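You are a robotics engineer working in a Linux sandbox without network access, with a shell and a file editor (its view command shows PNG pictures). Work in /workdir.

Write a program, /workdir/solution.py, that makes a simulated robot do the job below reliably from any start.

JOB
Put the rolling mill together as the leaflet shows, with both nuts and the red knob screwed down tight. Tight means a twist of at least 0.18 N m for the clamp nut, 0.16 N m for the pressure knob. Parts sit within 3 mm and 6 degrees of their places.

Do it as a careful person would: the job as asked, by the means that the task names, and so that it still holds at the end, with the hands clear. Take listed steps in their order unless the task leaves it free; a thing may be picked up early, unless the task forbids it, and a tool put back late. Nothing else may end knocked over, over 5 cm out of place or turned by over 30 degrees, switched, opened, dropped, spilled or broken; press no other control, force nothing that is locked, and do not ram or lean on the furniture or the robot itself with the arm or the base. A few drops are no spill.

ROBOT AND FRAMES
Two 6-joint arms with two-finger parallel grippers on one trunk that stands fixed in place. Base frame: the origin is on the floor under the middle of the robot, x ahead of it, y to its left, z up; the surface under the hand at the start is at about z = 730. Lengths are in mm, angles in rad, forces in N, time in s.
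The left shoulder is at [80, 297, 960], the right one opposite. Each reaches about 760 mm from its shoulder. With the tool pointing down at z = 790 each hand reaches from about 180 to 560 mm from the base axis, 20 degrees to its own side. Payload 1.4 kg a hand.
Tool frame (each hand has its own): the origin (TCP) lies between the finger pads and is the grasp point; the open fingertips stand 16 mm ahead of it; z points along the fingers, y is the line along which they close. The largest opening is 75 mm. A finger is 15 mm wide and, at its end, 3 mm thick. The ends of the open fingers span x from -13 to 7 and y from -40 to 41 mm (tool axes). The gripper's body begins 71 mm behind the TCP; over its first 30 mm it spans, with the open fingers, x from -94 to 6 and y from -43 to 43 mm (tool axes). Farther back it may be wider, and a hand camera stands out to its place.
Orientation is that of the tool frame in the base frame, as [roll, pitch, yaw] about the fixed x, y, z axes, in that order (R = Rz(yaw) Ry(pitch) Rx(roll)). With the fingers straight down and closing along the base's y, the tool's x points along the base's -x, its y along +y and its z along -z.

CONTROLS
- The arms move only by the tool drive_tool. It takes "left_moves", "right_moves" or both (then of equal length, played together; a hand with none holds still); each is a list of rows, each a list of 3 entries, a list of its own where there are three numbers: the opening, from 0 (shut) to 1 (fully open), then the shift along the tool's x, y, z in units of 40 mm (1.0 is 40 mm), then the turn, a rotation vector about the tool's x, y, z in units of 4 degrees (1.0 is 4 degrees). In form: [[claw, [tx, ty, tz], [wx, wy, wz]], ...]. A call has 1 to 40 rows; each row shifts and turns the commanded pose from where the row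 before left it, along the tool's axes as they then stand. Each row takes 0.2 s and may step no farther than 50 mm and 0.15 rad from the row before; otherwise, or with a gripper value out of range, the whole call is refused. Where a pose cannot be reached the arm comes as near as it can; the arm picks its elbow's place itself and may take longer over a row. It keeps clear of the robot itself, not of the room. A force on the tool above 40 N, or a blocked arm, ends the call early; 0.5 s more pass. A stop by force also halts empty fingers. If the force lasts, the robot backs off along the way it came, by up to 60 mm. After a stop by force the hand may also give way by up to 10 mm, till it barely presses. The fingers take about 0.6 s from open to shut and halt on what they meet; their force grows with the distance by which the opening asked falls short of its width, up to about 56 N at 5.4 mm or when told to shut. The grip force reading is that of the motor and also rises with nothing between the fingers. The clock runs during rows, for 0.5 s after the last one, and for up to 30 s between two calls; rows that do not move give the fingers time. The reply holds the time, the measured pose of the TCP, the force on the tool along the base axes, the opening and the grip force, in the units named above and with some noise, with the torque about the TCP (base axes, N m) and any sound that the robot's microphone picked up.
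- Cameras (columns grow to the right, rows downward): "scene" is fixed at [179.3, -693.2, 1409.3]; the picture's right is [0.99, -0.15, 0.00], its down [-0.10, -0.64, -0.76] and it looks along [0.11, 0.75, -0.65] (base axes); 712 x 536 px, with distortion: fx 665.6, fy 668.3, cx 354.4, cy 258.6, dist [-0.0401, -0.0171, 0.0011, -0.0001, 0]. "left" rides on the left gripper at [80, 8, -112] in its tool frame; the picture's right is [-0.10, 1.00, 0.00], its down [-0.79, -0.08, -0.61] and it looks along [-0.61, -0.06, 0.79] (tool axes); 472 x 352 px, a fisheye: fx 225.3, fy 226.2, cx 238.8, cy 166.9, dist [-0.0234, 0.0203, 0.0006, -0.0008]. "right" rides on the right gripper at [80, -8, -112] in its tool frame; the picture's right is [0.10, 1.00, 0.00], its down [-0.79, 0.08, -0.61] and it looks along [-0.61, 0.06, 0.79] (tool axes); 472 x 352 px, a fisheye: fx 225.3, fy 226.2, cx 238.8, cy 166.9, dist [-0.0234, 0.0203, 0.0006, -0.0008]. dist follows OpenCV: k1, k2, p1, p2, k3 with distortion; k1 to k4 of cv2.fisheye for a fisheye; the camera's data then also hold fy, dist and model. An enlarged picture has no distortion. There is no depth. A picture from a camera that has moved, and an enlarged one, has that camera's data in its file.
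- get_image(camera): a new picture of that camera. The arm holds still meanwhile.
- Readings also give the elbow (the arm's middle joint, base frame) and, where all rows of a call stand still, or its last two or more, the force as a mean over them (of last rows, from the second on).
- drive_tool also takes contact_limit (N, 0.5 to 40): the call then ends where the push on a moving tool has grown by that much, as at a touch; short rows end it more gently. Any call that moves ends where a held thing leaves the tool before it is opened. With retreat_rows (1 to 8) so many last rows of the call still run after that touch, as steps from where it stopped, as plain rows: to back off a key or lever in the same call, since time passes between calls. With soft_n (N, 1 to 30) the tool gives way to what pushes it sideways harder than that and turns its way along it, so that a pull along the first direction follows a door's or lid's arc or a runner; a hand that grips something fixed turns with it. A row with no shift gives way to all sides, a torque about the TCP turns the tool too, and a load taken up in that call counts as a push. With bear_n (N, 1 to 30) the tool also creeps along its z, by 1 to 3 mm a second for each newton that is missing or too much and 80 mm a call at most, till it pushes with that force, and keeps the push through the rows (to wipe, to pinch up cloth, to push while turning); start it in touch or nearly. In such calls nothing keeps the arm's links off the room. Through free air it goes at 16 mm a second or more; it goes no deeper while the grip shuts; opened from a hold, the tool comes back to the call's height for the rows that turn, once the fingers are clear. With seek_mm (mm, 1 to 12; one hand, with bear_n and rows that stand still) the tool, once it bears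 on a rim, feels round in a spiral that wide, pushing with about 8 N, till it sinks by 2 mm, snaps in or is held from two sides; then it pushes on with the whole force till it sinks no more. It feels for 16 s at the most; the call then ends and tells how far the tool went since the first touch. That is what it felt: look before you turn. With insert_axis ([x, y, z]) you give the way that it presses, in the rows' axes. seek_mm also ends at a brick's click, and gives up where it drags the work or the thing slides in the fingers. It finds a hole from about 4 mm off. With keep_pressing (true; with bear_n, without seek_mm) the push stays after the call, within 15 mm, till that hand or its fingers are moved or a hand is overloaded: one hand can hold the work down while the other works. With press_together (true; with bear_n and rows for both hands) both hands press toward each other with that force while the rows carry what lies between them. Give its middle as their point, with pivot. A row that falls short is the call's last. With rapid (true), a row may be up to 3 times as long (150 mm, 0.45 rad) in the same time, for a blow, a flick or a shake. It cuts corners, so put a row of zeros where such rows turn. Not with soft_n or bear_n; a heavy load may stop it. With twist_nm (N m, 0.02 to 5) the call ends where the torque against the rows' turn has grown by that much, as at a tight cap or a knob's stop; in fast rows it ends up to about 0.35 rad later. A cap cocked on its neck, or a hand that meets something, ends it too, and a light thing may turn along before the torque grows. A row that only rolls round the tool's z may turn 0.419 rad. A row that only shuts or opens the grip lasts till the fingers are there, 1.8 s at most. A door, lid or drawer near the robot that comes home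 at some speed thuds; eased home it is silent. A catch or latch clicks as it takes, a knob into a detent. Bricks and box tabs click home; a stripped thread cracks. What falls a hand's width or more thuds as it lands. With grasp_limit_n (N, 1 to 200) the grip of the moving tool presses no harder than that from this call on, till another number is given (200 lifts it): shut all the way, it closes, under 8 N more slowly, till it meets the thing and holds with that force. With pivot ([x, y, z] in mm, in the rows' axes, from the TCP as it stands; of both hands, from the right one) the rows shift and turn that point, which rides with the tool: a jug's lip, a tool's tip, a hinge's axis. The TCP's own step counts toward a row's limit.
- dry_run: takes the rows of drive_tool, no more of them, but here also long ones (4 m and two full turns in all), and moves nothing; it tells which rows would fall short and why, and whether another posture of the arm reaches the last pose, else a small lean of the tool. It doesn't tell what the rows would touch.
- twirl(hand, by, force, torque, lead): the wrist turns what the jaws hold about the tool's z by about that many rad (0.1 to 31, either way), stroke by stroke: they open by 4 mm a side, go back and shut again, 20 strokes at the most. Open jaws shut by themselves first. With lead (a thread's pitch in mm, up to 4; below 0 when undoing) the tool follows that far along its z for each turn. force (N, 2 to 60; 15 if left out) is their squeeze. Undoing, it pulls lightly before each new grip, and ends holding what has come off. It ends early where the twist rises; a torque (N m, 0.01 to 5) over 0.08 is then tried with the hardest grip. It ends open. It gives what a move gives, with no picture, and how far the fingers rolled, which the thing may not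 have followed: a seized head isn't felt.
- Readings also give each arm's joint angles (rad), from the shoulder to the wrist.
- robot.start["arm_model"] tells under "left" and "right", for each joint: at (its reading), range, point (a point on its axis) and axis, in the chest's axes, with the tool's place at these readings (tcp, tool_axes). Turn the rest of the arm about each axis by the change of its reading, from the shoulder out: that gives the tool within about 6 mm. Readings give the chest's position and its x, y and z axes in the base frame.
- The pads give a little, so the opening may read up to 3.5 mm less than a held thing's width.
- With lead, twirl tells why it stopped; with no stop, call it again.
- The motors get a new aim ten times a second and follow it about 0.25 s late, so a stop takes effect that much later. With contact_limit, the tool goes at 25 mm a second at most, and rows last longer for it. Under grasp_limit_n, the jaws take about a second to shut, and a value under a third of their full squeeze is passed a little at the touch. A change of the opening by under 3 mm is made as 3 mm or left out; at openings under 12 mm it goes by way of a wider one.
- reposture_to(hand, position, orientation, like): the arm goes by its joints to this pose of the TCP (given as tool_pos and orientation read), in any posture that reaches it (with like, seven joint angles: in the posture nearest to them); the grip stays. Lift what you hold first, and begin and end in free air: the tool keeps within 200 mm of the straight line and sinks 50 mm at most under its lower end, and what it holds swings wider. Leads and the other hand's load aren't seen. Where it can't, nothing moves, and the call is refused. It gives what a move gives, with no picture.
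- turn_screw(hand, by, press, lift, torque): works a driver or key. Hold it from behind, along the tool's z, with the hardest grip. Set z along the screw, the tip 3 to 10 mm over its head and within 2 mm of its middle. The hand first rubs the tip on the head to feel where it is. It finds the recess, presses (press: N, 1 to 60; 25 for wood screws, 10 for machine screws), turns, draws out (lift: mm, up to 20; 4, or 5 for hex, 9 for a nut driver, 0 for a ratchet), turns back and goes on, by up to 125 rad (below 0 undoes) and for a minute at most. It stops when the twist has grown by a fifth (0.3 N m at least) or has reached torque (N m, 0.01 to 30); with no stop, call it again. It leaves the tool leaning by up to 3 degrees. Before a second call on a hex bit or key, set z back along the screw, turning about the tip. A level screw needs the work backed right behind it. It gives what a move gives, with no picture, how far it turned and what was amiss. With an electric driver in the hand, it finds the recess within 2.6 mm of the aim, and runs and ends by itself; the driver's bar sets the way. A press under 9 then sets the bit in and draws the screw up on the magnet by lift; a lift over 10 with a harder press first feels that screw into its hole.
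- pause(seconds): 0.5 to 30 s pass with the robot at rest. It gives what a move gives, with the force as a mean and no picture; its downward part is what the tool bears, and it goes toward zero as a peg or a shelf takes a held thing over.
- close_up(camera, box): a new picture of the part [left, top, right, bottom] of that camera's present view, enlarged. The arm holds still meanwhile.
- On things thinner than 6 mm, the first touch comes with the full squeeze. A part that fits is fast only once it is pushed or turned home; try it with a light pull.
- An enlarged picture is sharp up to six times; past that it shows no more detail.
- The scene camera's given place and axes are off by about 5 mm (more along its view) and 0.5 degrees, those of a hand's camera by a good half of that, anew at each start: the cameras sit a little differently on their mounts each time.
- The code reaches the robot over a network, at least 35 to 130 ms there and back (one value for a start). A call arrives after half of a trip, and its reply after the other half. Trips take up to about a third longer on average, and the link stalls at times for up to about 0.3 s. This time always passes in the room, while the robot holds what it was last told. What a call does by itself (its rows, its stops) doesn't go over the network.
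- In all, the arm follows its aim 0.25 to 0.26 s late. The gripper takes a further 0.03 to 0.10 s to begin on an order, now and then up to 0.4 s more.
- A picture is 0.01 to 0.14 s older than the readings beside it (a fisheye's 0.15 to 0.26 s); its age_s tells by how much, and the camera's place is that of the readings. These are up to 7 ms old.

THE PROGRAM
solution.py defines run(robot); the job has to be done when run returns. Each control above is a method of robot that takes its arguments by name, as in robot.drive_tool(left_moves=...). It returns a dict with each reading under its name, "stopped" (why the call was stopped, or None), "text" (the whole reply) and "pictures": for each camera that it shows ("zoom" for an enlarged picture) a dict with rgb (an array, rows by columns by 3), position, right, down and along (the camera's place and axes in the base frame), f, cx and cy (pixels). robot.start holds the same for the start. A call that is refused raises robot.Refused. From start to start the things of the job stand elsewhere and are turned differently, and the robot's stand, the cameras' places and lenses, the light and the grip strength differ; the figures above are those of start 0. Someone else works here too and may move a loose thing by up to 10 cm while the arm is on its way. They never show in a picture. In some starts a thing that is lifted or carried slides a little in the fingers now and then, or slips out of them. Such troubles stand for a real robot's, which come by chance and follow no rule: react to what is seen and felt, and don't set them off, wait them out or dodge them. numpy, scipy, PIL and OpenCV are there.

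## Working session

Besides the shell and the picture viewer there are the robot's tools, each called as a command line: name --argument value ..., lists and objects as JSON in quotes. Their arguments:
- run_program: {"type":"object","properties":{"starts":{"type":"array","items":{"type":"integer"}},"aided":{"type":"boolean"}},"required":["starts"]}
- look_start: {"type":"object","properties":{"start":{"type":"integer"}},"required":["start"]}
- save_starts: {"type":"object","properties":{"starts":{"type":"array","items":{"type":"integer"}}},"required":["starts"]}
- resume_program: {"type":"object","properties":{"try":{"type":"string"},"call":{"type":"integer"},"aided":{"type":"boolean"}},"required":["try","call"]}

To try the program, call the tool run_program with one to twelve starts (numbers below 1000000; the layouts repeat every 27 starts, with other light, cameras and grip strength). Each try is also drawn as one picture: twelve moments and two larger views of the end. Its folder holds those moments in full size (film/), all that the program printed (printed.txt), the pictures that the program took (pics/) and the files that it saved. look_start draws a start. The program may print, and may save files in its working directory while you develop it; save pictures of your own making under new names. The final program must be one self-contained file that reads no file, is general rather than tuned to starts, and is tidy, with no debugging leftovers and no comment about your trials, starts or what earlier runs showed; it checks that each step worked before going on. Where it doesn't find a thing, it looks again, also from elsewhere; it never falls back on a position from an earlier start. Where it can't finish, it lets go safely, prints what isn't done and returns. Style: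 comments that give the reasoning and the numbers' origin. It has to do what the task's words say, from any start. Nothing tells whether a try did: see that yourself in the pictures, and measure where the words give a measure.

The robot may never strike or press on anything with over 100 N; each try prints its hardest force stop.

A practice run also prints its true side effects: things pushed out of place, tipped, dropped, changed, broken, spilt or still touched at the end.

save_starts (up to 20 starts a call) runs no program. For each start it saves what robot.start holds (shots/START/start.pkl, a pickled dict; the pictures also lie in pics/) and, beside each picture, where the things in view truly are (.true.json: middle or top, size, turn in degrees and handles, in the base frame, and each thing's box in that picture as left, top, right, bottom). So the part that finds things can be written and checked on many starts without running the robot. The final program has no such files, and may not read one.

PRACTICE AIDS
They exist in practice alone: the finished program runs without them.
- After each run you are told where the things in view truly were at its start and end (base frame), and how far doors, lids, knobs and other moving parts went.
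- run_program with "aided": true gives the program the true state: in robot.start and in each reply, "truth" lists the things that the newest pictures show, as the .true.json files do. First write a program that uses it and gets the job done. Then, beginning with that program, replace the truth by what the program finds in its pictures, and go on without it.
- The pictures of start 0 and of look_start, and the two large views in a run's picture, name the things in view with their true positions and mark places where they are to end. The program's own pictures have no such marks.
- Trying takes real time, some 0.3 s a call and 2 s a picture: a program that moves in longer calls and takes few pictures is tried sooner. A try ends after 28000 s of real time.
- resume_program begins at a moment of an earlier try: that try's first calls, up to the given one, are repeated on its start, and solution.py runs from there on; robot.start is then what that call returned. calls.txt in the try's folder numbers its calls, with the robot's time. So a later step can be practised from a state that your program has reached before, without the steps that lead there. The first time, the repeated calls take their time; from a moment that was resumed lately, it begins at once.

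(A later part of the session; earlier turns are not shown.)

```bash
cd /workdir && cat src/h_work.py
```

```text
# ----------------------------------------------------------------------------------------------
# The assembly: find a part, take it, line it up by sight, put it in, and see that it sits.
# ----------------------------------------------------------------------------------------------

STROKE_STEP = 8                                   # degrees a row: just under the 0.15 rad that a row may turn
TWIST_MARGIN = 0.12                               # N m beyond the job's figure, for what the arm's friction hides


def note(*words):
    pass


class Fitter(Shop):
    def __init__(self, robot):
        super().__init__(robot)
        self.failures = []                        # tool poses at which something went wrong in the present step
        self.busy = self.arms[0]

    # -- choosing

    def find(self, seat):
        """A loose part for a seat, seen from close by."""
        kind = seat.kind
        for slant in (None, 35, 10):
            if slant:
                self.survey(slant)
            for _ in range(30):
                known = [part for part in self.loose() if part.kind is kind]
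                colour = 'grey' if kind.colour == 'dark' else kind.colour
                hunches = [place for other, place in self.hunches if other == colour]
                # A part that was only seen from afar may have been taken for another of its colour.
                alike = [part for part in self.loose() if not part.sure and part.kind.colour in (colour, kind.colour)]
                if any(part.sure for part in known):
                    return next(part for part in known if part.sure)
                if len(known) > 1:
                    self.check_on(min(known, key=lambda part: (self.route(part, seat, direct=True)[0], norm(part.T[:3, 3]))))
                elif known or alike and len(hunches) < 3:
                    self.check_on((known or alike)[0])
                elif hunches:
                    self.inspect(hunches[0], 60)
                else:
                    break
        raise Setback(f'no {kind.name} was found')

    def check_on(self, part):
        """Looks where a part should be and, if nothing is there, as far round as it may have been moved."""
        spot, radius = apply(part.T, part.kind.shape.middle), part.kind.shape.radius
        if not self.inspect(spot, radius + 18, part)[1]:
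            self.inspect(spot, radius + 110)

    def free_spots(self, part, keep_off):
        """Places on the mat, well apart, with the most room round them."""
        spots = np.array([(x, y, 0.0) for x in range(-130, 131, 10) for y in range(-320, 301, 10)])
        others = [apply(T, shape.skin) for shape, T in self.things([part]) if shape not in (TABLE, MAT, WALL)]
        room = cKDTree(np.vstack([*others, *keep_off, MAT.point[MAT.point[:, 2] > 1]])[:, :2]).query(spots[:, :2])[0]
        room = np.minimum(room - part.kind.shape.radius, 1.5 * np.minimum(spots - MAT.low, MAT.high - spots)[:, :2].min(1) - 30)
        merit, found = np.where(room > 8, np.minimum(room, 50) - norm(spots, axis=1) / 20, -np.inf), []
        while len(found) < 7 and np.isfinite(merit.max()):
            found.append(spots[merit.argmax()])
            merit[norm(spots - found[-1], axis=1) < 80] = -np.inf
        return found

    def route(self, part, seat, ignoring=(), keep_off=(), direct=False, via=None):
        """Cost and legs of the best way to get a part to a seat or, with none, just out of the way.

        direct allows no layover; via names the one stop that a held part is to be taken to."""
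        kind, grips = part.kind, grips_of(part.kind)
        obstacles = [self.obstacles(arm, [part, *ignoring], alone=True) for arm in self.arms]
        holder = next((k for k, arm in enumerate(self.arms) if arm.held is part), None)
        own = grips if holder is None else [inv(part.grip)[None], np.array([part.width]), np.zeros(1)]

        def stop(T, grips, **role):
            return Stop(kind, T, self.arms, obstacles, grips, self.failures, **role)

        def ends(grips):
            first = stop(part.T, grips, way=part.way_out()) if holder is None else InHand(holder, grips)
            return first, [stop(seat.T, grips, seat=seat, goal=True)] if seat else []

        if via:
            return best_route([InHand(holder, own), stop(via.T, own, seat=via.seat, goal=True)], own[2], 1)
        first, last = ends(own)
        cost, legs = best_route([first, *last], own[2], 1)
        if cost > 14 and not direct:
            rests, slides = list(zip(kind.rests[:kind.steady], itertools.count(5))), (0,)
            if holder is not None:
                # However it has come to hang in the hand, there has to be some way to get rid of it.
                rests, slides = rests + [(kind.resting((self.arms[holder].tool() @ part.grip)[:3, :3]), 20)], (0, 4, 8)
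            if holder is not None or first.cramped():
                more = odd_grips(kind, part.T, self.arms, obstacles) if holder is None else own
                grips = [np.concatenate(pair) for pair in zip(grips, more)] or grips
                first, last = ends(grips)
            # What is put aside stays well away from the mill, where hands will need the room.
            keep_off = [*keep_off] if seat else [*keep_off, lathe([(60, 0), (130, 0)], at=(0, -20, 0))]
            layovers = [stop(shifted(pose(rot_z(yaw)) @ rest, spot), grips, slides=slides, toll=toll, goal=not seat)
                        for spot in self.free_spots(part, keep_off) for rest, toll in rests
                        for yaw in range(0, kind.period(rest), 30)]
            cost, legs = best_route([first, *layovers, *last], grips[2], 4)
        return cost, legs

    def in_the_way(self, part, points, radii=0.0, margin=4.0):
        """The other loose parts that come within a margin of some balls, the nearest first."""
        gaps = {other: Obstacles([(other.kind.shape, other.T)]).clearance(points, radii)
                for other in self.loose() if other is not part}
        return sorted((other for other in gaps if gaps[other] < margin), key=gaps.get)

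    def plan(self, part, seat, keep_off, depth=0):
        """The next leg on a part's way, as (part, take, leave): its own, or that of a part that must make room.

        There are no moves for a part that first needs a closer look."""
        if not part.sure and part.grip is None:
            return part, None, None
        skin = part.kind.shape.skin
        swept = [apply(seat.T, skin) + by for by in stations_on([np.zeros(3), *seat.way], 8)] if seat else []
        blockers = self.in_the_way(part, np.vstack(swept)) if seat else []
        if part.grip is None:
            blockers += self.in_the_way(part, apply(part.T, skin) + 12 * Z, margin=-1.5)
        legs = [] if blockers else self.route(part, seat, keep_off=keep_off)[1]
        if legs:
            return part, *legs[0]
        if part.grip is not None and seat:
            return self.plan(part, None, keep_off + swept, depth)
        if not blockers:
            for move in sum(self.route(part, seat, self.loose(), keep_off)[1], []):
                if move and (move.stop.seat or move.stop.T is part.T):
                    centres, radii = swept_by(move)
                    blockers += self.in_the_way(part, centres, radii)
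                    swept.append(centres[centres[:, 2] - radii < 125])
        for blocker in blockers if depth < 2 and part.grip is None else ():
            with contextlib.suppress(Setback):
                return self.plan(blocker, None, keep_off + swept, depth + 1)
        part.sure = False
        raise Setback(f'no way to take the {part.kind.name} was found')

    # -- handling

    def look_at(self, arm, part, T, margin):
        """A picture of a part at a pose, with all that may hide some of it."""
        shape = part.kind.shape
        view = arm.look(apply(T, shape.hull + np.sign(shape.hull - shape.middle) * margin))
        view.blockers += [(FRAME, HERE)] + [(p.kind.shape, p.T) for p in self.parts if p is not part and p.grip is None]
        return view

    def watch(self, arm, part, reach):
        """Fits a lying part anew from where the hand is, so that the arm's own errors drop out."""
        T, match, length = part.refit(self.look_at(arm, part, part.T, reach / 2), part.T, stiffness(reach / 2.5, 2.5), reach)
        if length < 25:
            return                                  # hidden from here: the last sight of it has to do
        if match < 0.4:
            part.sure = False
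            raise Setback(f'the {part.kind.name} is not where it was')
        part.T = T

    def feel(self, arm):
        """Fits the held part in the hand.  The pads fix it along their closing line; it may have slid between them."""
        part = arm.held
        if arm.opening < part.width - 7:
            raise Setback(f'the {part.kind.name} is not in the hand')
        view, tool = self.look_at(arm, part, arm.tool() @ part.grip, 4), arm.tool()
        expected = tool @ part.grip
        swivels = np.outer([-0.3, -0.12, 0.12, 0.3], Y)
        for turns, degrees in ((swivels, [3, 8, 3]), (itertools.product((-0.22, 0, 0.22), (-0.7, -0.35, 0, 0.35, 0.7), (-0.25, 0, 0.25)), [8, 20, 8])):
            tries = [turned(expected, rot(tool[:3, :3] @ turn), apply(tool, 8 * Z)) for turn in turns]
            T, match, length = part.refit(view, expected, stiffness([4, 1.5, 4], degrees, tool[:3, :3]), 7, tries)
            if length < 40 or coverage(view, part.kind.shape, T) < 0.25:
                return
            if match > 0.55:
                break
        if match < 0.35:
            raise Setback(f'the {part.kind.name} cannot be made out in the hand')
        part.grip = inv(tool) @ T

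    def take_bearing(self, arm, near):
        """Corrects the arm's pose, for its present posture, by a sight of the frame."""
        points = FRAME.point[norm(FRAME.point - near, axis=1) < 110]
        view = arm.look(points[np.isin(np.arange(len(points)), np.argsort(-apply(inv(arm.camera()), points)[:, 2])[:-len(points) // 10])])
        view.blockers += [(p.kind.shape, p.T if p.grip is None else arm.tool() @ p.grip) for p in self.parts]
        T, match, length = follow_up(view, FRAME, HERE, stiffness(3, 0.7), 6)
        note('bearing', view, [(FRAME, T)], match, length, offset(T, HERE))
        if match > 0.4 and length > 60:
            arm.base = inv(T) @ arm.base

    def close_in(self, arm, part, hold, by, within):
        """Corrects the open hand's place by sight until it is within these limits (tool axes) of a hold, or off it by some shift."""
        for attempt in range(3):
            self.watch(arm, part, 6)
            miss = abs(apply(inv(arm.tool()), (part.T @ hold)[:3, 3] + by))
            note('near', miss)
            if (miss < np.array(within) * (1 + attempt / 3)).all():
                return
            if attempt < 2:
                arm.settle(shifted(part.T @ hold, by), 5)
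        if norm(miss) > 5 + norm(by) / 4:
            self.failures.append(part.T @ hold)
            raise Setback(f'the hand did not get round the {part.kind.name}')

    def get_round(self, arm, part, hold, back, spare):
        """Brings the open fingers round a part, from a way back."""
        self.park(self.other(arm))
        self.travel(arm, arm.reach(shifted(part.T @ hold, back)))
        self.watch(arm, part, 10)
        arm.way_out = [shifted(part.T @ hold, back)]
        # Stop with the fingertips just short of the part and see that they will pass it.
        short = min(40, 24 - apply(inv(hold), part.kind.shape.skin)[:, 2].min()) * unit(back)
        for by, within in ((short, (4, spare / 4, 8)), (np.zeros(3), (1.6, 2.5, 1.6))):
            arm.glide(shifted(part.T @ hold, by), 5)
            self.close_in(arm, part, hold, by, within)

    def take(self, part, move):
        arm, kind = move.arm, part.kind
        hold = inv(part.T) @ move.tool
        arm.asked_opening = move.opening
        self.get_round(arm, part, hold, move.back, move.opening - move.width)
        arm.jaws(0, 5)
        note('width', arm.opening, move.width)
        if abs(arm.opening - move.width + 2) > 5:
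            self.failures.append(arm.tool())
            arm.jaws(move.opening)
            part.sure = False
            raise Setback(f'the fingers did not close squarely on the {kind.name}')
        # Closing squares the part to the pads, and centres it between them.
        grip = inv(arm.tool()) @ part.T
        span = next(direction for direction, width in kind.spans if width == move.width)
        lines = np.vstack([s * grip[:3, :3] @ kind.twins[:, :3, :3] @ span for s in BOTH])
        part.grip = turned(grip, swing(lines[lines[:, 1].argmax()], Y), 8 * Z)
        part.grip[1, 3] = 0
        arm.held, part.width, part.lodged = part, move.width, None
        arm.way_out = [shifted(arm.tool(), corner) for corner in move.stop.way]
        self.back_out(arm)
        self.feel(arm)

    def locate(self, arm, seat):
        """The held part's pose, by sight of it and, at a seat, of the frame."""
        self.feel(arm)
        if seat:
            self.take_bearing(arm, seat.T[:3, 3])
        return arm.tool() @ arm.held.grip

    def line_up(self, arm, goal, way, seat):
        """Brings the held part onto the line that runs along a way through a pose."""
        for attempt in range(4):
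            arm.settle(goal @ inv(arm.held.grip))
            miss = offset(self.locate(arm, seat), goal)
            note('lined up', miss, arm.sag * 1000)
            if not seat or norm(np.cross(miss[:3], way)) < 1.0 + 0.2 * attempt and norm(miss[3:]) < 0.025:
                break

    def advance(self, arm, goal, way):
        """Moves the held part along a way to a pose; False where something stops it short.

        The arm is a spring of 0.2 to 0.5 N/mm, so aiming 8 mm on pushes with 4 N at the most."""
        end = goal @ inv(arm.held.grip)
        length = (end - arm.tool())[:3, 3] @ way
        for done in [*np.arange(17, length - 8, 35), length]:
            target = shifted(end, (done - length) * way)
            arm.follow(arm.line(target, 2.5 if done <= 25 else 4))
            for push in (4, 8, None):
                behind = (target - arm.tool())[:3, 3] @ way
                note('advance', done, offset(arm.tool(), target))
                if behind < (2.5 if done == length else 4.5):
                    break
                if push is None:
                    return False
                if behind > 6 and done <= 25:
                    self.feel_round(arm, shifted(target, (4 - behind) * way), way, 2 + push / 2)
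                    arm.glide(target, 2.5)
                else:
                    arm.shake(shifted(target, push * way), 3)
        return True

    @staticmethod
    def feel_round(arm, centre, way, radius):
        """Rubs the part lightly over what it has met, in a widening spiral, so that it can drop in."""
        t = np.sqrt(np.linspace(0, 1, 36))
        spiral = t[:, None] * np.c_[radius * np.cos(5 * np.pi * t), radius * np.sin(5 * np.pi * t), 2 * t]
        arm.follow(arm.reach(np.array([shifted(centre, by) for by in spiral @ swing(Z, way).T])), 0)

    def leave(self, move):
        arm, stop, part = move.arm, move.stop, move.arm.held
        place = move.tool @ part.grip
        poses = [shifted(place, corner) for corner in stop.way[::-1] if not move.slide or corner[2] > move.slide + 5]
        poses.append(shifted(place, move.slide * Z))
        self.travel(arm, arm.reach(poses[0] @ inv(part.grip)))
        arm.way_out = [arm.tool()]
        if stop.seat:
            self.locate(arm, stop.seat)
        arm.glide(poses[1] @ inv(part.grip), 6)
        for hover, goal in zip(poses[1:], poses[2:]):
            way = unit((goal - hover)[:3, 3])
            arm.way_out.insert(0, hover @ inv(part.grip))
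            # If it will not go in where it seems to be lined up, the sight may be a little off: try round about.
            for aside in ((0, 0), (0, 0), (1, 1), (-1, -1), (1, -1), (-1, 1)):
                aside = swing(Z, way)[:, :2] @ aside
                self.line_up(arm, shifted(hover, aside), way, stop.seat)
                if self.advance(arm, shifted(goal, aside), way) or not stop.seat:
                    break
                note('jam', offset(self.locate(arm, stop.seat), goal))
                arm.glide(hover @ inv(part.grip), 4)
            else:
                self.failures += [move.tool] * 2
                raise Setback(f'the {part.kind.name} does not go in')
        if stop.seat:
            note('end', offset(self.locate(arm, stop.seat), place))
        self.let_go(arm, move)
        part.T, part.seat, part.sure, self.busy = place, stop.seat, False, arm
        if stop.seat:
            stop.seat.part = part
        self.back_out(arm)

    def let_go(self, arm, move):
        part = arm.held
        part.T, part.grip, arm.held = arm.tool() @ part.grip, None, None
        if not move.slide:
            arm.jaws(0, 2)                          # with the springs slack, what is under it takes its weight
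        arm.jaws(move.opening)
        arm.way_out = [shifted(arm.tool(), move.back)]

    # -- screwing

    def best_arc(self, part, opening):
        """The arm, and its holds in clockwise order, for a long stroke on a nut or the knob with the hand little tilted."""
        spins, best = np.array([pose(rot_z(-angle)) for angle in range(0, 720, STROKE_STEP)]), (0, None, None)
        for arm, tilt in itertools.product(self.arms, range(-45, 46, 15)):
            obstacles = self.obstacles(arm, [part], alone=True)
            # The middle of the part's head lies 7 mm inside the fingertips.
            holds = spins @ pose(rot_y(tilt), part.kind.head * Z) @ pose(DOWN, 9 * Z)
            low, high = (arm.reach(shifted(part.seat.T, height * Z) @ holds) for height in (-TURNS * part.kind.pitch, 20))
            free = [min(joint_room(a), joint_room(b)) > 0.12 and obstacles.arm_clearance(arm, a, opening, cap=3) > 1.5
                    for a, b in zip(low[:len(spins) // 2], high)] * 2
            first = 0
            for k in range(len(free)):
                first = first if free[k] else k + 1
                if (merit := (k - first) * (1 - abs(tilt) / 90)) > best[0]:
                    best = (merit, arm, holds[first:k + 1])
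        if best[0] < 2:
            raise Setback(f'no arm can turn the {part.kind.name}')
        note('arc', best[1].name, len(best[2]) * STROKE_STEP, math.degrees(math.acos(-best[2][0][2, 2])))
        return best[1:]

    def screw(self, part):
        """Turns a nut or the knob down, stroke by stroke, until it holds out against the twist asked for."""
        opening = part.kind.spans[0][1] + 14
        arm, arc = self.best_arc(part, opening)
        self.busy, arm.asked_opening, at, strokes = arm, opening, len(arc) // 2, 0
        part.T = pose(p=part.T[:3, 3])
        self.get_round(arm, part, arc[at], 30 * unit(Z - arc[at][:3, 2]), 14)
        arm.way_out = []
        try:
            # Half as many turns again as the thread has are enough.
            while strokes * (len(arc) - 1) * STROKE_STEP < 1.5 * 360 * TURNS:
                part.T = pose(p=part.T[:3, 3])
                arm.follow(arm.reach(part.T @ arc[at::-1]), 2)
                self.close_in(arm, part, arc[0], np.zeros(3), (3, 4, 2.5))
                arm.jaws(0, 2, grasp_limit_n=part.kind.squeeze)
                # Closing has centred the hand on the part along the fingers' line.
                tool = arm.tool()
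                axis = apply(tool, apply(inv(tool), part.T[:3, 3]) * [1, 0, 1])
                stroke = arm.reach(np.array([turned(tool, rot_z(-k * STROKE_STEP), axis) for k in range(1, len(arc))]))
                tight = arm.twist(stroke, part.seat.twist + TWIST_MARGIN)
                note('STROKE', strokes, part.T[:3, 3], tight, arm.opening, arm.reply[arm.name + '_ft_torque'], gap(tool, arm.tool())[1])
                arm.jaws(opening, 1)
                if tight:
                    return
                strokes, at = strokes + 1, len(arc) - 1
            raise Setback(f'the {part.kind.name} turns without getting tight')
        finally:
            arm.jaws(opening, 2, grasp_limit_n=200)
            arm.way_out = [shifted(arm.tool(), 35 * unit(Z - arm.tool()[:3, 2]))]
            self.back_out(arm)

    # -- checking

    def measure(self, arm, part):
        """A part's pose in its seat, by sight of it and of the frame; None where it cannot be made out."""
        seat = part.seat
        self.take_bearing(arm, seat.T[:3, 3])
        view = self.look_at(arm, part, part.T, 12)
        T, match, length = part.refit(view, part.T, stiffness(5, 3), 12)
        # One picture gives the distance to 3 mm only, but the guides hold the part to its way in within about 1 mm.
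        sight, across = unit(T[:3, 3] - view.T[:3, 3]), swing(Z, seat.way[0])[:, :2]
        nearer = (sight @ across) @ ((T - seat.T)[:3, 3] @ across) / (norm(sight @ across) ** 2 + 1 / 3 ** 2)
        T = part.kind.nearest(shifted(T, -nearer * sight), seat.T)
        note('measure', match, length, offset(T, seat.T), nearer)
        return T if match > 0.55 and length > 40 else None

    def verify(self, part, depth=0.0):
        """Sees that a part is in its seat, at least as deep as given; if need be from other sides as well."""
        seat, sights, seen = part.seat, [], None
        for attempt, arm in enumerate([self.busy] * 3 + [self.other(self.busy)]):
            if attempt or norm(arm.tool()[:3, 3] - seat.T[:3, 3]) > 150:
                try:
                    self.park(self.other(arm))
                    sights.append(self.go_see(arm, seat.T[:3, 3], (210, 260, 320), 45, sights, part))
                except Setback:
                    continue
            T = self.measure(arm, part)
            if T is not None:
                miss, seen = offset(T, seat.T), T
                # The job allows 3 mm and 6 degrees; the rest is for the error of the sight.
                if max(miss[:3] @ unit(seat.way[0]) + depth, norm(np.cross(miss[:3], unit(seat.way[0]))) - 1) < 2.2 \
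                        and norm(miss[3:]) < math.radians(4.5):
                    part.T = shifted(seat.T, min(0, miss[2]) * Z) if seat.twist else seat.T
                    return
        if not depth:
            seat.part, part.seat = None, None
            if seen is not None:
                part.T, part.sure, part.lodged = seen, True, seat
        raise Setback(f'the {part.kind.name} does not sit in its place')

    # -- one step of the leaflet

    def carry(self, part, seat):
        """Makes the next move on a part's way: it, or one that is in its way, is looked at or carried somewhere."""
        moved, take, leave = self.plan(part, seat, [])
        if not leave:
            self.check_on(moved)
            return
        note('route', moved.kind.name, [(take, leave)])
        if take:
            self.take(moved, take)
            legs = self.route(moved, None, via=leave.stop)[1]
            if not legs:
                return
            leave = legs[0][1]
        self.leave(leave)
        if not moved.seat:
            self.watch(leave.arm, moved, 8)
            moved.sure = True

    def held(self):
        return next((arm.held for arm in self.arms if arm.held), None)

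    def hemmed_in(self, part, seats):
        """Whether a part will be hard to get at when its turn comes, with the mill built up that far."""
        before = seats[:max(k for k, seat in enumerate(seats) if seat.kind is part.kind)]
        obstacles = [self.obstacles(arm, self.loose(), True, [(s.kind.shape, s.T) for s in before]) for arm in self.arms]
        return Stop(part.kind, part.T, self.arms, obstacles, grips_of(part.kind), []).cramped()

    def make_room(self, seats):
        """Moves aside what lies behind or beside the frame, while the hands can still get at it."""
        for _ in range(8):
            try:
                late = [part for part in self.loose() if norm(part.T[:3, 3]) < 230 and KIT.index(part.kind) > KIT.index(YOKE)]
                part = self.held() or next((part for part in late if self.hemmed_in(part, seats)), None)
                if part is None:
                    return
                self.carry(part, None)
            except (Setback, self.robot.Refused) as setback:
                self.recover(setback)

    def install(self, seat):
        """Fills a seat, and tells whether that was seen to have worked."""
        setbacks, self.failures = 0, []
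        for _ in range(30):
            try:
                if seat.part is None:
                    part = self.held() or self.find(seat)
                    self.carry(part, seat if part.kind is seat.kind else None)
                    continue
                self.verify(seat.part)
                if seat.twist:
                    self.screw(seat.part)
                    self.verify(seat.part, TURNS * seat.kind.pitch)
                return True
            except (Setback, self.robot.Refused) as setback:
                self.recover(setback)
                setbacks += 1
                if setbacks == 8:
                    break
        return False

    def recover(self, setback):
        """Finds out whether a hand has lost its part, and gets both hands out into the open."""
        print(setback)
        note('SETBACK', setback)
        for arm in self.arms:
            with contextlib.suppress(Setback, self.robot.Refused):
                part = arm.held
                if part:
                    arm.drive([arm.q + arm.lead(arm.q)] * 5)
                    if arm.opening < part.width - 7:
                        below = (arm.tool() @ part.grip)[:3, 3] * [1, 1, 0]
                        part.T, part.grip, part.sure, arm.held = shifted(part.kind.rests[0], below), None, False, None
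                self.back_out(arm)

    def clear_hands(self):
        """Sets down what is still held, and folds both arms away."""
        for arm in self.arms:
            for _ in range(3):
                try:
                    if arm.held:
                        self.leave(self.plan(arm.held, None, [])[2])
                    self.park(arm)
                    break
                except (Setback, self.robot.Refused) as setback:
                    self.recover(setback)


def run(robot):
    fitter, seats, done = Fitter(robot), leaflet_steps(), []
    try:
        fitter.get_bearings()
        fitter.survey()
        fitter.make_room(seats)
        done = list(itertools.takewhile(fitter.install, seats))
        # These only sit loosely on the outside, where the later steps may have shifted them.
        done = [seat for seat in done if seat.kind not in (GUARD, WHEEL, REST) or fitter.install(seat)]
    except (Setback, robot.Refused) as setback:
        print(setback)
    fitter.clear_hands()
    left = [seat.kind.name for seat in seats if seat not in done]
    print('Not done: ' + ', '.join(left) if left else 'The mill is together, and its nuts and knob are tight.')
```

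```bash
cd /workdir && cat src/g_shop.py src/e_room.py
```

```text
# ----------------------------------------------------------------------------------------------
# The workplace: both arms, what is known to be where, and how to get a look at it.
# The world's origin is the mill frame's, so every sight of the frame also calibrates an arm.
# ----------------------------------------------------------------------------------------------

OPEN_FINGERS = Shape(finger_pieces(1, FULL_OPENING) + finger_pieces(-1, FULL_OPENING))
# The middle of the band that a hand camera sees past its own fingers, in tool axes.
CLEAR_SIGHT = rot_y(-14) @ Z
# Hands travel above this, in case a part lies where none was seen.
LOW_THINGS = Shape([box(-205, 600, -540, 590, -60, 28)], step=500)


def calibrate(arm):
    """Joint offsets and base pose that best explain where the arm's camera saw the frame from."""
    q, seen = np.array([s[0] for s in arm.sightings]), [s[1] for s in arm.sightings]

    def base(x):
        return shifted(turned(arm.rough_base, rot(x[9:]), np.zeros(3)), x[6:9])

    def misfit(x):
        cameras = base(x) @ forward(q + x[:6], arm.side)[0] @ arm.mount
        # What the model leaves over is about 1 mm and 0.25 degrees.
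        errors = np.array([offset(a, b) for a, b in zip(cameras, seen)]) / np.repeat([1.0, 0.0044], 3)
        return np.r_[errors.ravel(), x / [0.01, 0.02, 0.02, 0.04, 0.04, 0.05, 30, 30, 5, 0.008, 0.008, 0.08]]

    x = least_squares(misfit, arm.solution, loss='soft_l1', f_scale=2, x_scale='jac').x
    arm.solution, arm.offsets, arm.base, arm.usual_base = x, x[:6], base(x), base(x)


def sight_frame(view, expected, doubt):
    """Match and pose of the frame, up to doubt mm off.  Its many parallel edges trap a fit, so that starts over often."""
    rng, best, steady = np.random.default_rng(0), (0.0, expected), 0
    for k in range(50):
        shove = rng.normal(size=6) * np.repeat([doubt / 3.5, doubt / 1200], 3) * min(k, 1)
        for T in slide_into_place(FRAME, nudged(best[1] if k % 3 else expected, shove), view, doubt, rolls=range(-6, 7, 2)):
            T = fit(FRAME, T, [view], stiffness(30, 8), (6, 5, 4, 3, 2, 1, 0.5))[0]
            match = edge_match(FRAME, T, view)[0]
            steady = 0 if match > best[0] + 0.02 else steady + (match > best[0] - 0.02)
            best = max(best, (match, T), key=lambda found: found[0])
        if best[0] > 0.5 and steady >= 2:
            break
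    return best


def viewpoints(arm, target, distances, slant=20.0):
    """Joint angles from which the camera sees a point past the fingers, with the direction of each sight
    and a cost that favours the first distance, the given slant (degrees) and room in the joints."""
    sights = [rot_z(a) @ rot_y(t) for t in (8, 20, 32, 44, 56) for a in range(0, 360, 20)]
    axes = np.array([S @ DOWN @ rot_z(r) @ swing(CLEAR_SIGHT, Z) for S in sights for r in range(0, 360, 20)])
    sight = axes @ CLEAR_SIGHT
    found = []
    for rank, distance in enumerate(distances):
        T = np.tile(np.eye(4), (len(axes), 1, 1))
        T[:, :3, :3], T[:, :3, 3] = axes, target - distance * sight - axes @ arm.mount[:3, 3]
        q = arm.reach(T)
        ok = joint_room(q) > 0.06
        cost = rank + abs(np.degrees(np.arccos(-sight[:, 2])) - slant) / 15 + 0.1 / np.maximum(joint_room(q), 0.06)
        found.append((q[ok], sight[ok], cost[ok]))
    return [np.concatenate(column) for column in zip(*found)]


class Part:
    """A part as it was last seen.  sure: from close by.  grip: its pose in the tool frame while it is held."""

    def __init__(self, kind, T, sure=False):
        self.kind, self.T, self.sure, self.grip, self.seat = kind, T, sure, None, None
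        self.spin, self.lodged = np.eye(4), None

    def way_out(self):
        """Straight up, unless it got stuck on its way into a seat: then the rest of that way."""
        if self.lodged is None:
            return LIFT
        way = self.lodged.way + self.lodged.T[:3, 3] - self.T[:3, 3]
        return way[way @ unit(self.lodged.way[0]) > 3] if way[0] @ unit(self.lodged.way[0]) > 3 else LIFT

    def refit(self, view, T, prior, reach, tries=()):
        """Its pose near T by a view, with match and edge length.  A round part's spin only matters for
        finding its teeth or lobes again, so it is kept apart from the pose that the hand goes by."""
        found, match, length = follow_up(view, self.kind.shape, T @ self.spin, prior, reach, [U @ self.spin for U in tries])
        note('fit', view, [(self.kind.shape, found)], match, length, offset(self.kind.nearest(found, T), T))
        T = self.kind.nearest(found, T)
        self.spin = inv(T) @ found
        return T, match, length


class Shop:
    def __init__(self, robot):
        self.robot = robot
        self.arms = [Arm(robot, 'left'), Arm(robot, 'right')]
        self.parts, self.scenery, self.hunches = [], [], []

    def other(self, arm):
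        return self.arms[self.arms[0] is arm]

    def things(self, without=()):
        return self.scenery + [(p.kind.shape, p.T) for p in self.parts if p.grip is None and p not in without]

    def obstacles(self, arm, without=(), alone=False, extra=()):
        """All that the arm must keep off; alone leaves out the other arm, which can be moved away."""
        # Fingertips may come closer to the ground than to other things: its height is sure, and a touch is harmless.
        things = [(shape, shifted(T, -2 * Z) if shape in (TABLE, MAT) else T) for shape, T in self.things(without)]
        things += [(BENCH, arm.base), *extra]
        if alone:
            return Obstacles(things)
        other = self.other(arm)
        centres, radii = other.link_balls(other.q)
        hand = apply(other.tool(), [(-44, 0, -70), (-10, 0, -10), (30, 0, -120), (84, 0, -118), (-44, 0, -130)])
        return Obstacles(things, (np.vstack([centres, hand]), np.r_[radii, 85, 52, 35, 32, 45]))

    def back_out(self, arm):
        """Leaves a cramped place by the way that was kept for that."""
        while arm.way_out:
            arm.follow(arm.line(arm.way_out.pop(0), 7, partly=True), 0 if arm.way_out else 3)

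    def travel(self, arm, goal):
        """Moves an arm, and what it holds, to joint angles by a free way."""
        self.back_out(arm)
        arm.regain_aim()
        arm.base = arm.usual_base
        load = None if arm.held is None else apply(arm.held.grip, arm.held.kind.shape.skin)
        obstacles = self.obstacles(arm, extra=[(LOW_THINGS, HERE)])

        def clearance(q):
            return obstacles.arm_clearance(arm, q, arm.opening, load, cap=60)

        out, back = runway(arm, arm.q, clearance), runway(arm, goal, clearance)[::-1]
        way = find_way(out[-1], back[0], clearance)
        arm.follow(np.vstack([*out[1:], paced(way, 45 if load is None else 32), *back[1:], goal]))

    def park(self, arm):
        """Folds an arm up over its own end of the bench."""
        home = np.array([0.25 * arm.side, -0.35, 1.35, 1.35, 0, 0])
        if joint_distance(arm.q, home) > 40:
            self.travel(arm, home)

    def go_see(self, arm, target, distances, slant=20.0, unlike=(), part=None):
        """Takes an arm to a good place for seeing a point; unlike lists sight directions to keep away from."""
        q, sight, cost = viewpoints(arm, target, distances, slant)
        cost += joint_distance(q, arm.q) / 500
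        for direction in unlike:
            cost += 4 * np.exp(-np.arccos(np.clip(sight @ direction, -1, 1)) / 0.35)
        obstacles = self.obstacles(arm)
        blockers = [thing for thing in self.things([part]) if thing[0] not in (TABLE, MAT)] + [(BENCH, arm.base)]
        points = None if part is None else apply(part.T, part.kind.shape.skin[::len(part.kind.shape.skin) // 30])
        best = (np.inf, None)
        for k in np.argsort(cost)[:600]:
            if cost[k] >= best[0]:
                break
            eye, hidden = arm.camera(q[k])[:3, 3], 0
            if points is not None:
                hidden = np.any([s.hides(apply(inv(T), eye), apply(inv(T), points)) for s, T in blockers], 0).mean()
            if cost[k] + 12 * hidden < best[0] and obstacles.arm_clearance(arm, q[k], arm.opening) >= 28:
                best = (cost[k] + 12 * hidden, k)
        if best[1] is None:
            raise Setback(f'the {arm.name} camera cannot get a sight there')
        self.travel(arm, q[best[1]])
        return sight[best[1]]

    # -- getting one's bearings

    def get_bearings(self):
        """Finds the frame, then each camera's place on its hand and each arm's true joint angles."""
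        for arm in self.arms:
            arm.base = arm.usual_base = pose(p=[0, 0, -730 + TABLE_Z])
        # Until things have been seen, all the table is taken to be piled as high as the frame.
        self.scenery = [(Shape([box(170, 1000, -900, 900, -60, 150), box(590, 1000, -900, 900, 150, 260)], step=900), HERE)]
        for arm in self.arms[::-1]:
            self.park(arm)
        base = inv(self.find_frame()) @ self.arms[0].base
        unseen = Shape([box(-205, 260, -540, 590, TABLE_Z, 115), prism([(205, 0), (355, 265), (460, 0)], -290, 290)], step=900)
        self.scenery = [(TABLE, HERE), (MAT, HERE), (WALL, HERE), (FRAME, HERE), (unseen, HERE)]
        for k, arm in enumerate(self.arms):
            for waiting in self.arms[k:]:
                waiting.base = waiting.usual_base = waiting.rough_base = base
            self.calibrate_arm(arm)
            self.park(arm)
            base = arm.base

    def find_frame(self):
        """The frame is the largest green thing; its edges tell it from the bridge plate and the leaflet."""
        for x, y in ((420, 60), (420, -160), (420, 280), (540, 60), (300, 60)):
            arm = self.arms[y < 0]
            target = np.array([x, y, 0.0])
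            self.go_see(arm, target, (480, 420), slant=25)
            view = arm.look(target + box(-170, 170, -220, 220, 0, 0))
            red, green, blue = np.moveaxis(cv2.blur(view.rgb.astype(np.float32), (5, 5)) + 5, -1, 0)
            _, _, stats, middles = cv2.connectedComponentsWithStats((green > 1.1 * red).astype(np.uint8))
            best = (0.45, None)
            for k in 1 + np.argsort(-stats[1:, cv2.CC_STAT_AREA])[:3]:
                centre = view.on_level(middles[k], 35)
                if stats[k, cv2.CC_STAT_AREA] < 3000 * view.scale(centre) ** 2:
                    continue
                tries = [slide_into_place(FRAME, pose(rot_z(yaw), centre - [0, 0, 35]), view, 45)[0]
                         for yaw in range(-40, 41, 4)]
                for T in tries:
                    T = fit(FRAME, T, [view], stiffness(20, 5), (5, 3, 2, 1))[0]
                    best = max(best, (edge_match(FRAME, T, view)[0], T), key=lambda b: b[0])
            self.park(arm)
            if best[1] is not None:
                R = best[1][:3, :3]
                return pose(swing(R[:, 2], Z) @ R, best[1][:3, 3] * [1, 1, 0])
        raise Setback('the frame of the mill was not found')

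    def calibrate_arm(self, arm):
        """Looks at the frame in eight postures as unlike each other as can be, and at its own fingers."""
        q, _, cost = viewpoints(arm, np.array([0, -10, 55]), (330, 390, 280), slant=25)
        obstacles, used, fingers = self.obstacles(arm), [], []
        arm.sightings, arm.solution = [], np.zeros(12)
        while len(arm.sightings) < 8:
            if len(used) == 16:
                raise Setback(f'the {arm.name} camera cannot make out the frame')
            novelty = np.min([norm((q - u) * [2, 1, 1, 1, 1, 0.6], axis=1) for u in used], 0) if used else 0
            # The readings may be 3 cm off at first, hence the wide berth.
            k = next(k for k in np.argsort(0.1 * cost - novelty) if obstacles.arm_clearance(arm, q[k], 75, cap=50) >= 50)
            used.append(q[k])
            self.travel(arm, q[k])
            if len(fingers) < 4:
                view = arm.look(apply(arm.tool(), box(-30, 10, -62, 62, -45, 22)))
                view.T, view.blockers = arm.given_mount, [(GRIPPER_BODY, HERE)]
                fingers.append(view)
                guess = slide_into_place(OPEN_FINGERS, HERE, view, 7)[0] if len(fingers) == 1 else guess
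                guess = fit(OPEN_FINGERS, guess, fingers, stiffness(3, 0.3), (3, 2, 1, 0.5), expected=HERE, limit=800)[0]
                arm.mount = inv(guess) @ arm.given_mount
            doubt = max(25, 70 - 15 * len(arm.sightings))
            view = arm.look(FRAME.hull + np.sign(FRAME.hull - FRAME.middle) * doubt / 3)
            match, T = sight_frame(view, HERE, doubt)
            note('cal', view, [(FRAME, T)], match, offset(T, HERE))
            if match > 0.5:
                arm.sightings.append((view.q, inv(T) @ view.T))
                calibrate(arm)

    # -- finding parts

    def loose(self):
        return [part for part in self.parts if part.seat is None and part.grip is None]

    def unseated_kinds(self):
        kinds = list(KIT)
        for part in self.parts:
            if part not in self.loose():
                kinds.remove(part.kind)
        return kinds

    def landmarks(self, parts):
        return [thing for thing in self.scenery if thing[0] is LEAFLET] + [(part.kind.shape, part.T) for part in parts]

    def survey(self, slant=20):
        """Looks over the whole table with both cameras, and notes what was seen but not made out as hunches."""
        views = []
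        for arm, rows in zip(self.arms, ((425, 255, 85), (-425, -255, -85))):
            self.park(self.other(arm))
            for k, y in enumerate(rows):
                for x in (-100, 30, 160)[::-1 if k % 2 else 1]:
                    with contextlib.suppress(Setback):
                        self.go_see(arm, np.array([x, y, 0.0]), (380, 430, 330), slant)
                        views.append(arm.look(lathe([(145, 10)], at=(x, y, 0))))
                        register(views[-1])
        if not self.landmarks([]):
            self.scenery = [(TABLE, HERE), (MAT, HERE), (WALL, HERE), (FRAME, HERE), (LEAFLET, find_leaflet(views))]
        seated = [part for part in self.parts if part.seat]
        self.parts = seated + [Part(guess.kind, grounded(guess.kind.shape, guess.T))
                               for guess in search(views, self.unseated_kinds(), self.landmarks(seated))]
        for view in views:
            weigh_pixels(view, self.landmarks(self.parts))
        self.hunches = [(colour, place) for colour in ('red', 'yellow', 'green', 'grey') for place in likely_places(views, colour)]
        return views

    def inspect(self, spot, radius, suspect=None):
        """Looks closely at a spot from two sides, and replaces what was believed to lie there by what does."""
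        arms = sorted(self.arms, key=lambda arm: norm(apply(inv(arm.base), spot)[:2] - [60, 300 * arm.side]))
        region, views = lathe([(radius, -8), (0.7 * radius, 0.7 * radius)], at=spot, sides=8), []
        others = [part for part in self.parts if part is not suspect and part.grip is None]
        for arm in arms:
            sights = []
            with contextlib.suppress(Setback):
                self.park(self.other(arm))
                while len(views) < 2:
                    sights.append(self.go_see(arm, spot, np.array([170, 220, 270, 330]) + 1.2 * radius, 28, sights, suspect))
                    views.append(arm.look(region))
                    register(views[-1])
            if len(views) == 2:
                break
        if not views:
            raise Setback('no camera can get a sight of the place')
        settled = [part for part in others if part.seat or norm(part.T[:3, 3] - spot) > radius]
        for view in views:
            view.blockers += [(FRAME, HERE)] + self.landmarks([part for part in settled if part.seat])
        found = search(views, self.unseated_kinds(), self.landmarks(settled), lambda place: norm((place - spot)[:2]) < radius)
        found = [refine(guess, views) for guess in found if min(coverage(v, guess.kind.shape, guess.T) for v in views) > 0.6]
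        # The smaller a part, the better its outline fits by chance: up to 0.6 for a nut, where a true one gets 0.75.
        found = winners([guess for guess in found if guess.match > 0.42 + 3.2 / guess.kind.shape.radius], self.unseated_kinds())
        found = [Part(guess.kind, grounded(guess.kind.shape, guess.T), sure=True) for guess in found]
        self.parts = [part for part in self.parts if part is not suspect and (
            part not in self.loose() or all(overlap(part, new) < 0.45 for new in found))] + found
        self.hunches = [hunch for hunch in self.hunches if norm((hunch[1] - spot)[:2]) > 0.7 * radius]
        return views, found


# ----------------------------------------------------------------------------------------------
# What is in the way, and ways round it.
# ----------------------------------------------------------------------------------------------

TABLE_Z = -9.0                                    # the mat is 9 mm thick


def mat_shape():
    """The mat that the frame is fixed on, with its label and the wooden nests that the parts came in."""
    pieces = [box(-158, 154.8, -351.3, 325, TABLE_Z, 0), box(108.7, 137.3, -311.3, -282.7, 0, 13)]
    pieces += [box(x + s * 12.1, x + s * 15.9, 198, 249.6, 0, 8) for x in (-43.3, -111.2) for s in BOTH]
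    for x, y, a, b, height, thick in ((112.7, 213, 29.1, 11.2, 7, 5.5), (112.4, 137.9, 13.7, 13.7, 15.5, 7.5),
                                      (48.8, -172, 20.5, 12.7, 4.3, 4.6), (48.8, -232, 20.5, 12.7, 4.3, 4.6),
                                      (51, -302, 32.9, 20.7, 5, 5.3)):
        pieces += walls(x - a, x + a, y - b, y + b, 0, height, thick)
    label = np.array([[-155, 243, 0], [-141, 243, 0], [-141, 315, 0], [-155, 315, 0]], float)
    return Shape(pieces, [(label, Z), circle(6, (123, -297, 13), Z)], step=4)


MAT = mat_shape()
TABLE = Shape([box(-205, 600, -540, 590, -60, TABLE_Z)], step=500)
WALL = Shape([box(-900, 900, 585, 700, -800, 900)], step=900)
BENCH = Shape([box(-80, 162, -442, 442, 798, 862), box(-80, 0, -40, 40, 862, 2000)], step=900)
# An A3 card that leans back at 60 degrees; the origin is in the middle of its foot.
LEAFLET = Shape([prism([(0, 0), (148.5, 257), (151, 255.5), (3, 0)], -210, 210)], step=6)
# Millimetres that the hand travels, at most, for one radian of each joint.
LEVERS = np.array([520, 520, 420, 260, 200, 110])


class Obstacles:
    def __init__(self, things, balls=None):
        self.things = [(shape, inv(T)) for shape, T in things]
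        corners = [apply(T, shape.hull) for shape, T in things]
        self.low, self.high = np.array([c.min(0) for c in corners]), np.array([c.max(0) for c in corners])
        self.balls = balls

    def clearance(self, centres, radii=0.0, cap=30.0):
        """Least gap (mm, up to cap) between a set of balls and the obstacles."""
        radii = np.broadcast_to(radii, len(centres))
        low, high = (centres - radii[:, None]).min(0), (centres + radii[:, None]).max(0)
        apart = np.maximum(self.low - high, low - self.high).max(1)
        for k in np.argsort(apart):
            if apart[k] >= cap:
                break
            shape, back = self.things[k]
            local = apply(back, centres)
            near = np.maximum(shape.low - local, local - shape.high).max(1) - radii < cap
            if near.any():
                cap = min(cap, float((shape.distance(local[near]) - radii[near]).min()))
        if self.balls is not None:
            others, sizes = self.balls
            near = np.maximum(others - high, low - others).max(1) - sizes < cap
            if near.any():
                cap = min(cap, (cdist(centres, others[near]) - radii[:, None] - sizes[near]).min())
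        return cap

    def arm_clearance(self, arm, q, opening, load=None, cap=30.0):
        """Least gap for the whole arm at joint angles q; load is points that ride in the tool frame."""
        T = arm.tool(q)
        centres, radii = gripper_balls(opening)
        cap = self.clearance(apply(T, centres), radii, cap)
        if load is not None:
            cap = self.clearance(apply(T, load), cap=cap)
        return self.clearance(*arm.link_balls(q), cap)


def joint_distance(a, b):
    return norm((np.asarray(a) - b) * LEVERS, axis=-1)


def runway(arm, q, clearance, margin=24.0):
    """Joint angles along a straight run that leads from a cramped pose out into the open."""
    T, room = arm.tool(q), clearance(q)
    best = (room, [q])
    for way in (Z, -T[:3, 2], unit(1.01 * Z - T[:3, 2]), *(unit(Z + side) for side in (X, -X, Y, -Y))):
        path = [q]
        while best[0] < margin and len(path) < 16:
            path = path + [arm.reach(shifted(T, 8 * len(path) * way))]
            now = clearance(path[-1]) if joint_room(path[-1]) > 0.02 else -np.inf
            if now < min(room - 1, 8):
                break
            if now > best[0] + 1:
                best = (now, path)
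    return best[1]


def find_way(start, goal, clearance, margin=24.0):
    """Corners of a free way through joint space: straight if that will do, else by two random trees."""
    ends = [(q, clearance(q) - 1.5) for q in (start, goal)]

    def free(a, b):
        length, done = joint_distance(a, b) + 1e-9, 0.0
        while done < length:
            q = a + (b - a) * done / length
            # The margin shrinks near the ends, which may be close to things.
            spare = clearance(q) - min(margin, *(room + 0.15 * joint_distance(q, end) for end, room in ends))
            if spare < 0:
                return False
            done += 10 + 0.7 * spare
        return True

    if free(start, goal):
        return [start, goal]
    rng = np.random.default_rng(0)
    trees = [[[start]], [[goal]]]
    for turn in range(500):
        grown, other = trees[turn % 2], trees[1 - turn % 2]
        # Mostly draw near the direct way, and leaning toward a raised hand.
        spread = min(1.0, 0.25 + turn / 150)
        target = start + (goal - start) * rng.random() + spread * rng.normal([0, -0.5, 0, 0, 0, 0], 0.6)
        target = np.clip(target, LIMITS[0] + 0.05, LIMITS[1] - 0.05)
        branch = min(grown, key=lambda b: joint_distance(b[-1], target))
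        tip = branch[-1] + (target - branch[-1]) * min(1, rng.uniform(50, 200) / joint_distance(branch[-1], target))
        if free(branch[-1], tip):
            grown.append(branch + [tip])
            meet = min(other, key=lambda b: joint_distance(b[-1], tip))
            if free(tip, meet[-1]):
                way = (grown[-1] + meet[::-1])[::-1 if turn % 2 else 1]
                short = [0]
                while short[-1] < len(way) - 1:
                    i = short[-1]
                    short.append(next(j for j in range(len(way) - 1, i, -1) if j == i + 1 or free(way[i], way[j])))
                return [way[i] for i in short]
    raise Setback('no free way was found')


def paced(way, speed):
    """Joint angles along a way, at most speed mm a row, easing in and out of every corner."""
    path = []
    for a, b in zip(way, way[1:]):
        n = math.ceil(joint_distance(a, b) / speed) + 2
        pace = np.minimum(1, 0.4 * np.minimum(np.arange(n) + 1, n - np.arange(n)))
        path += list(a + np.outer(np.cumsum(pace) / pace.sum(), b - a))
```

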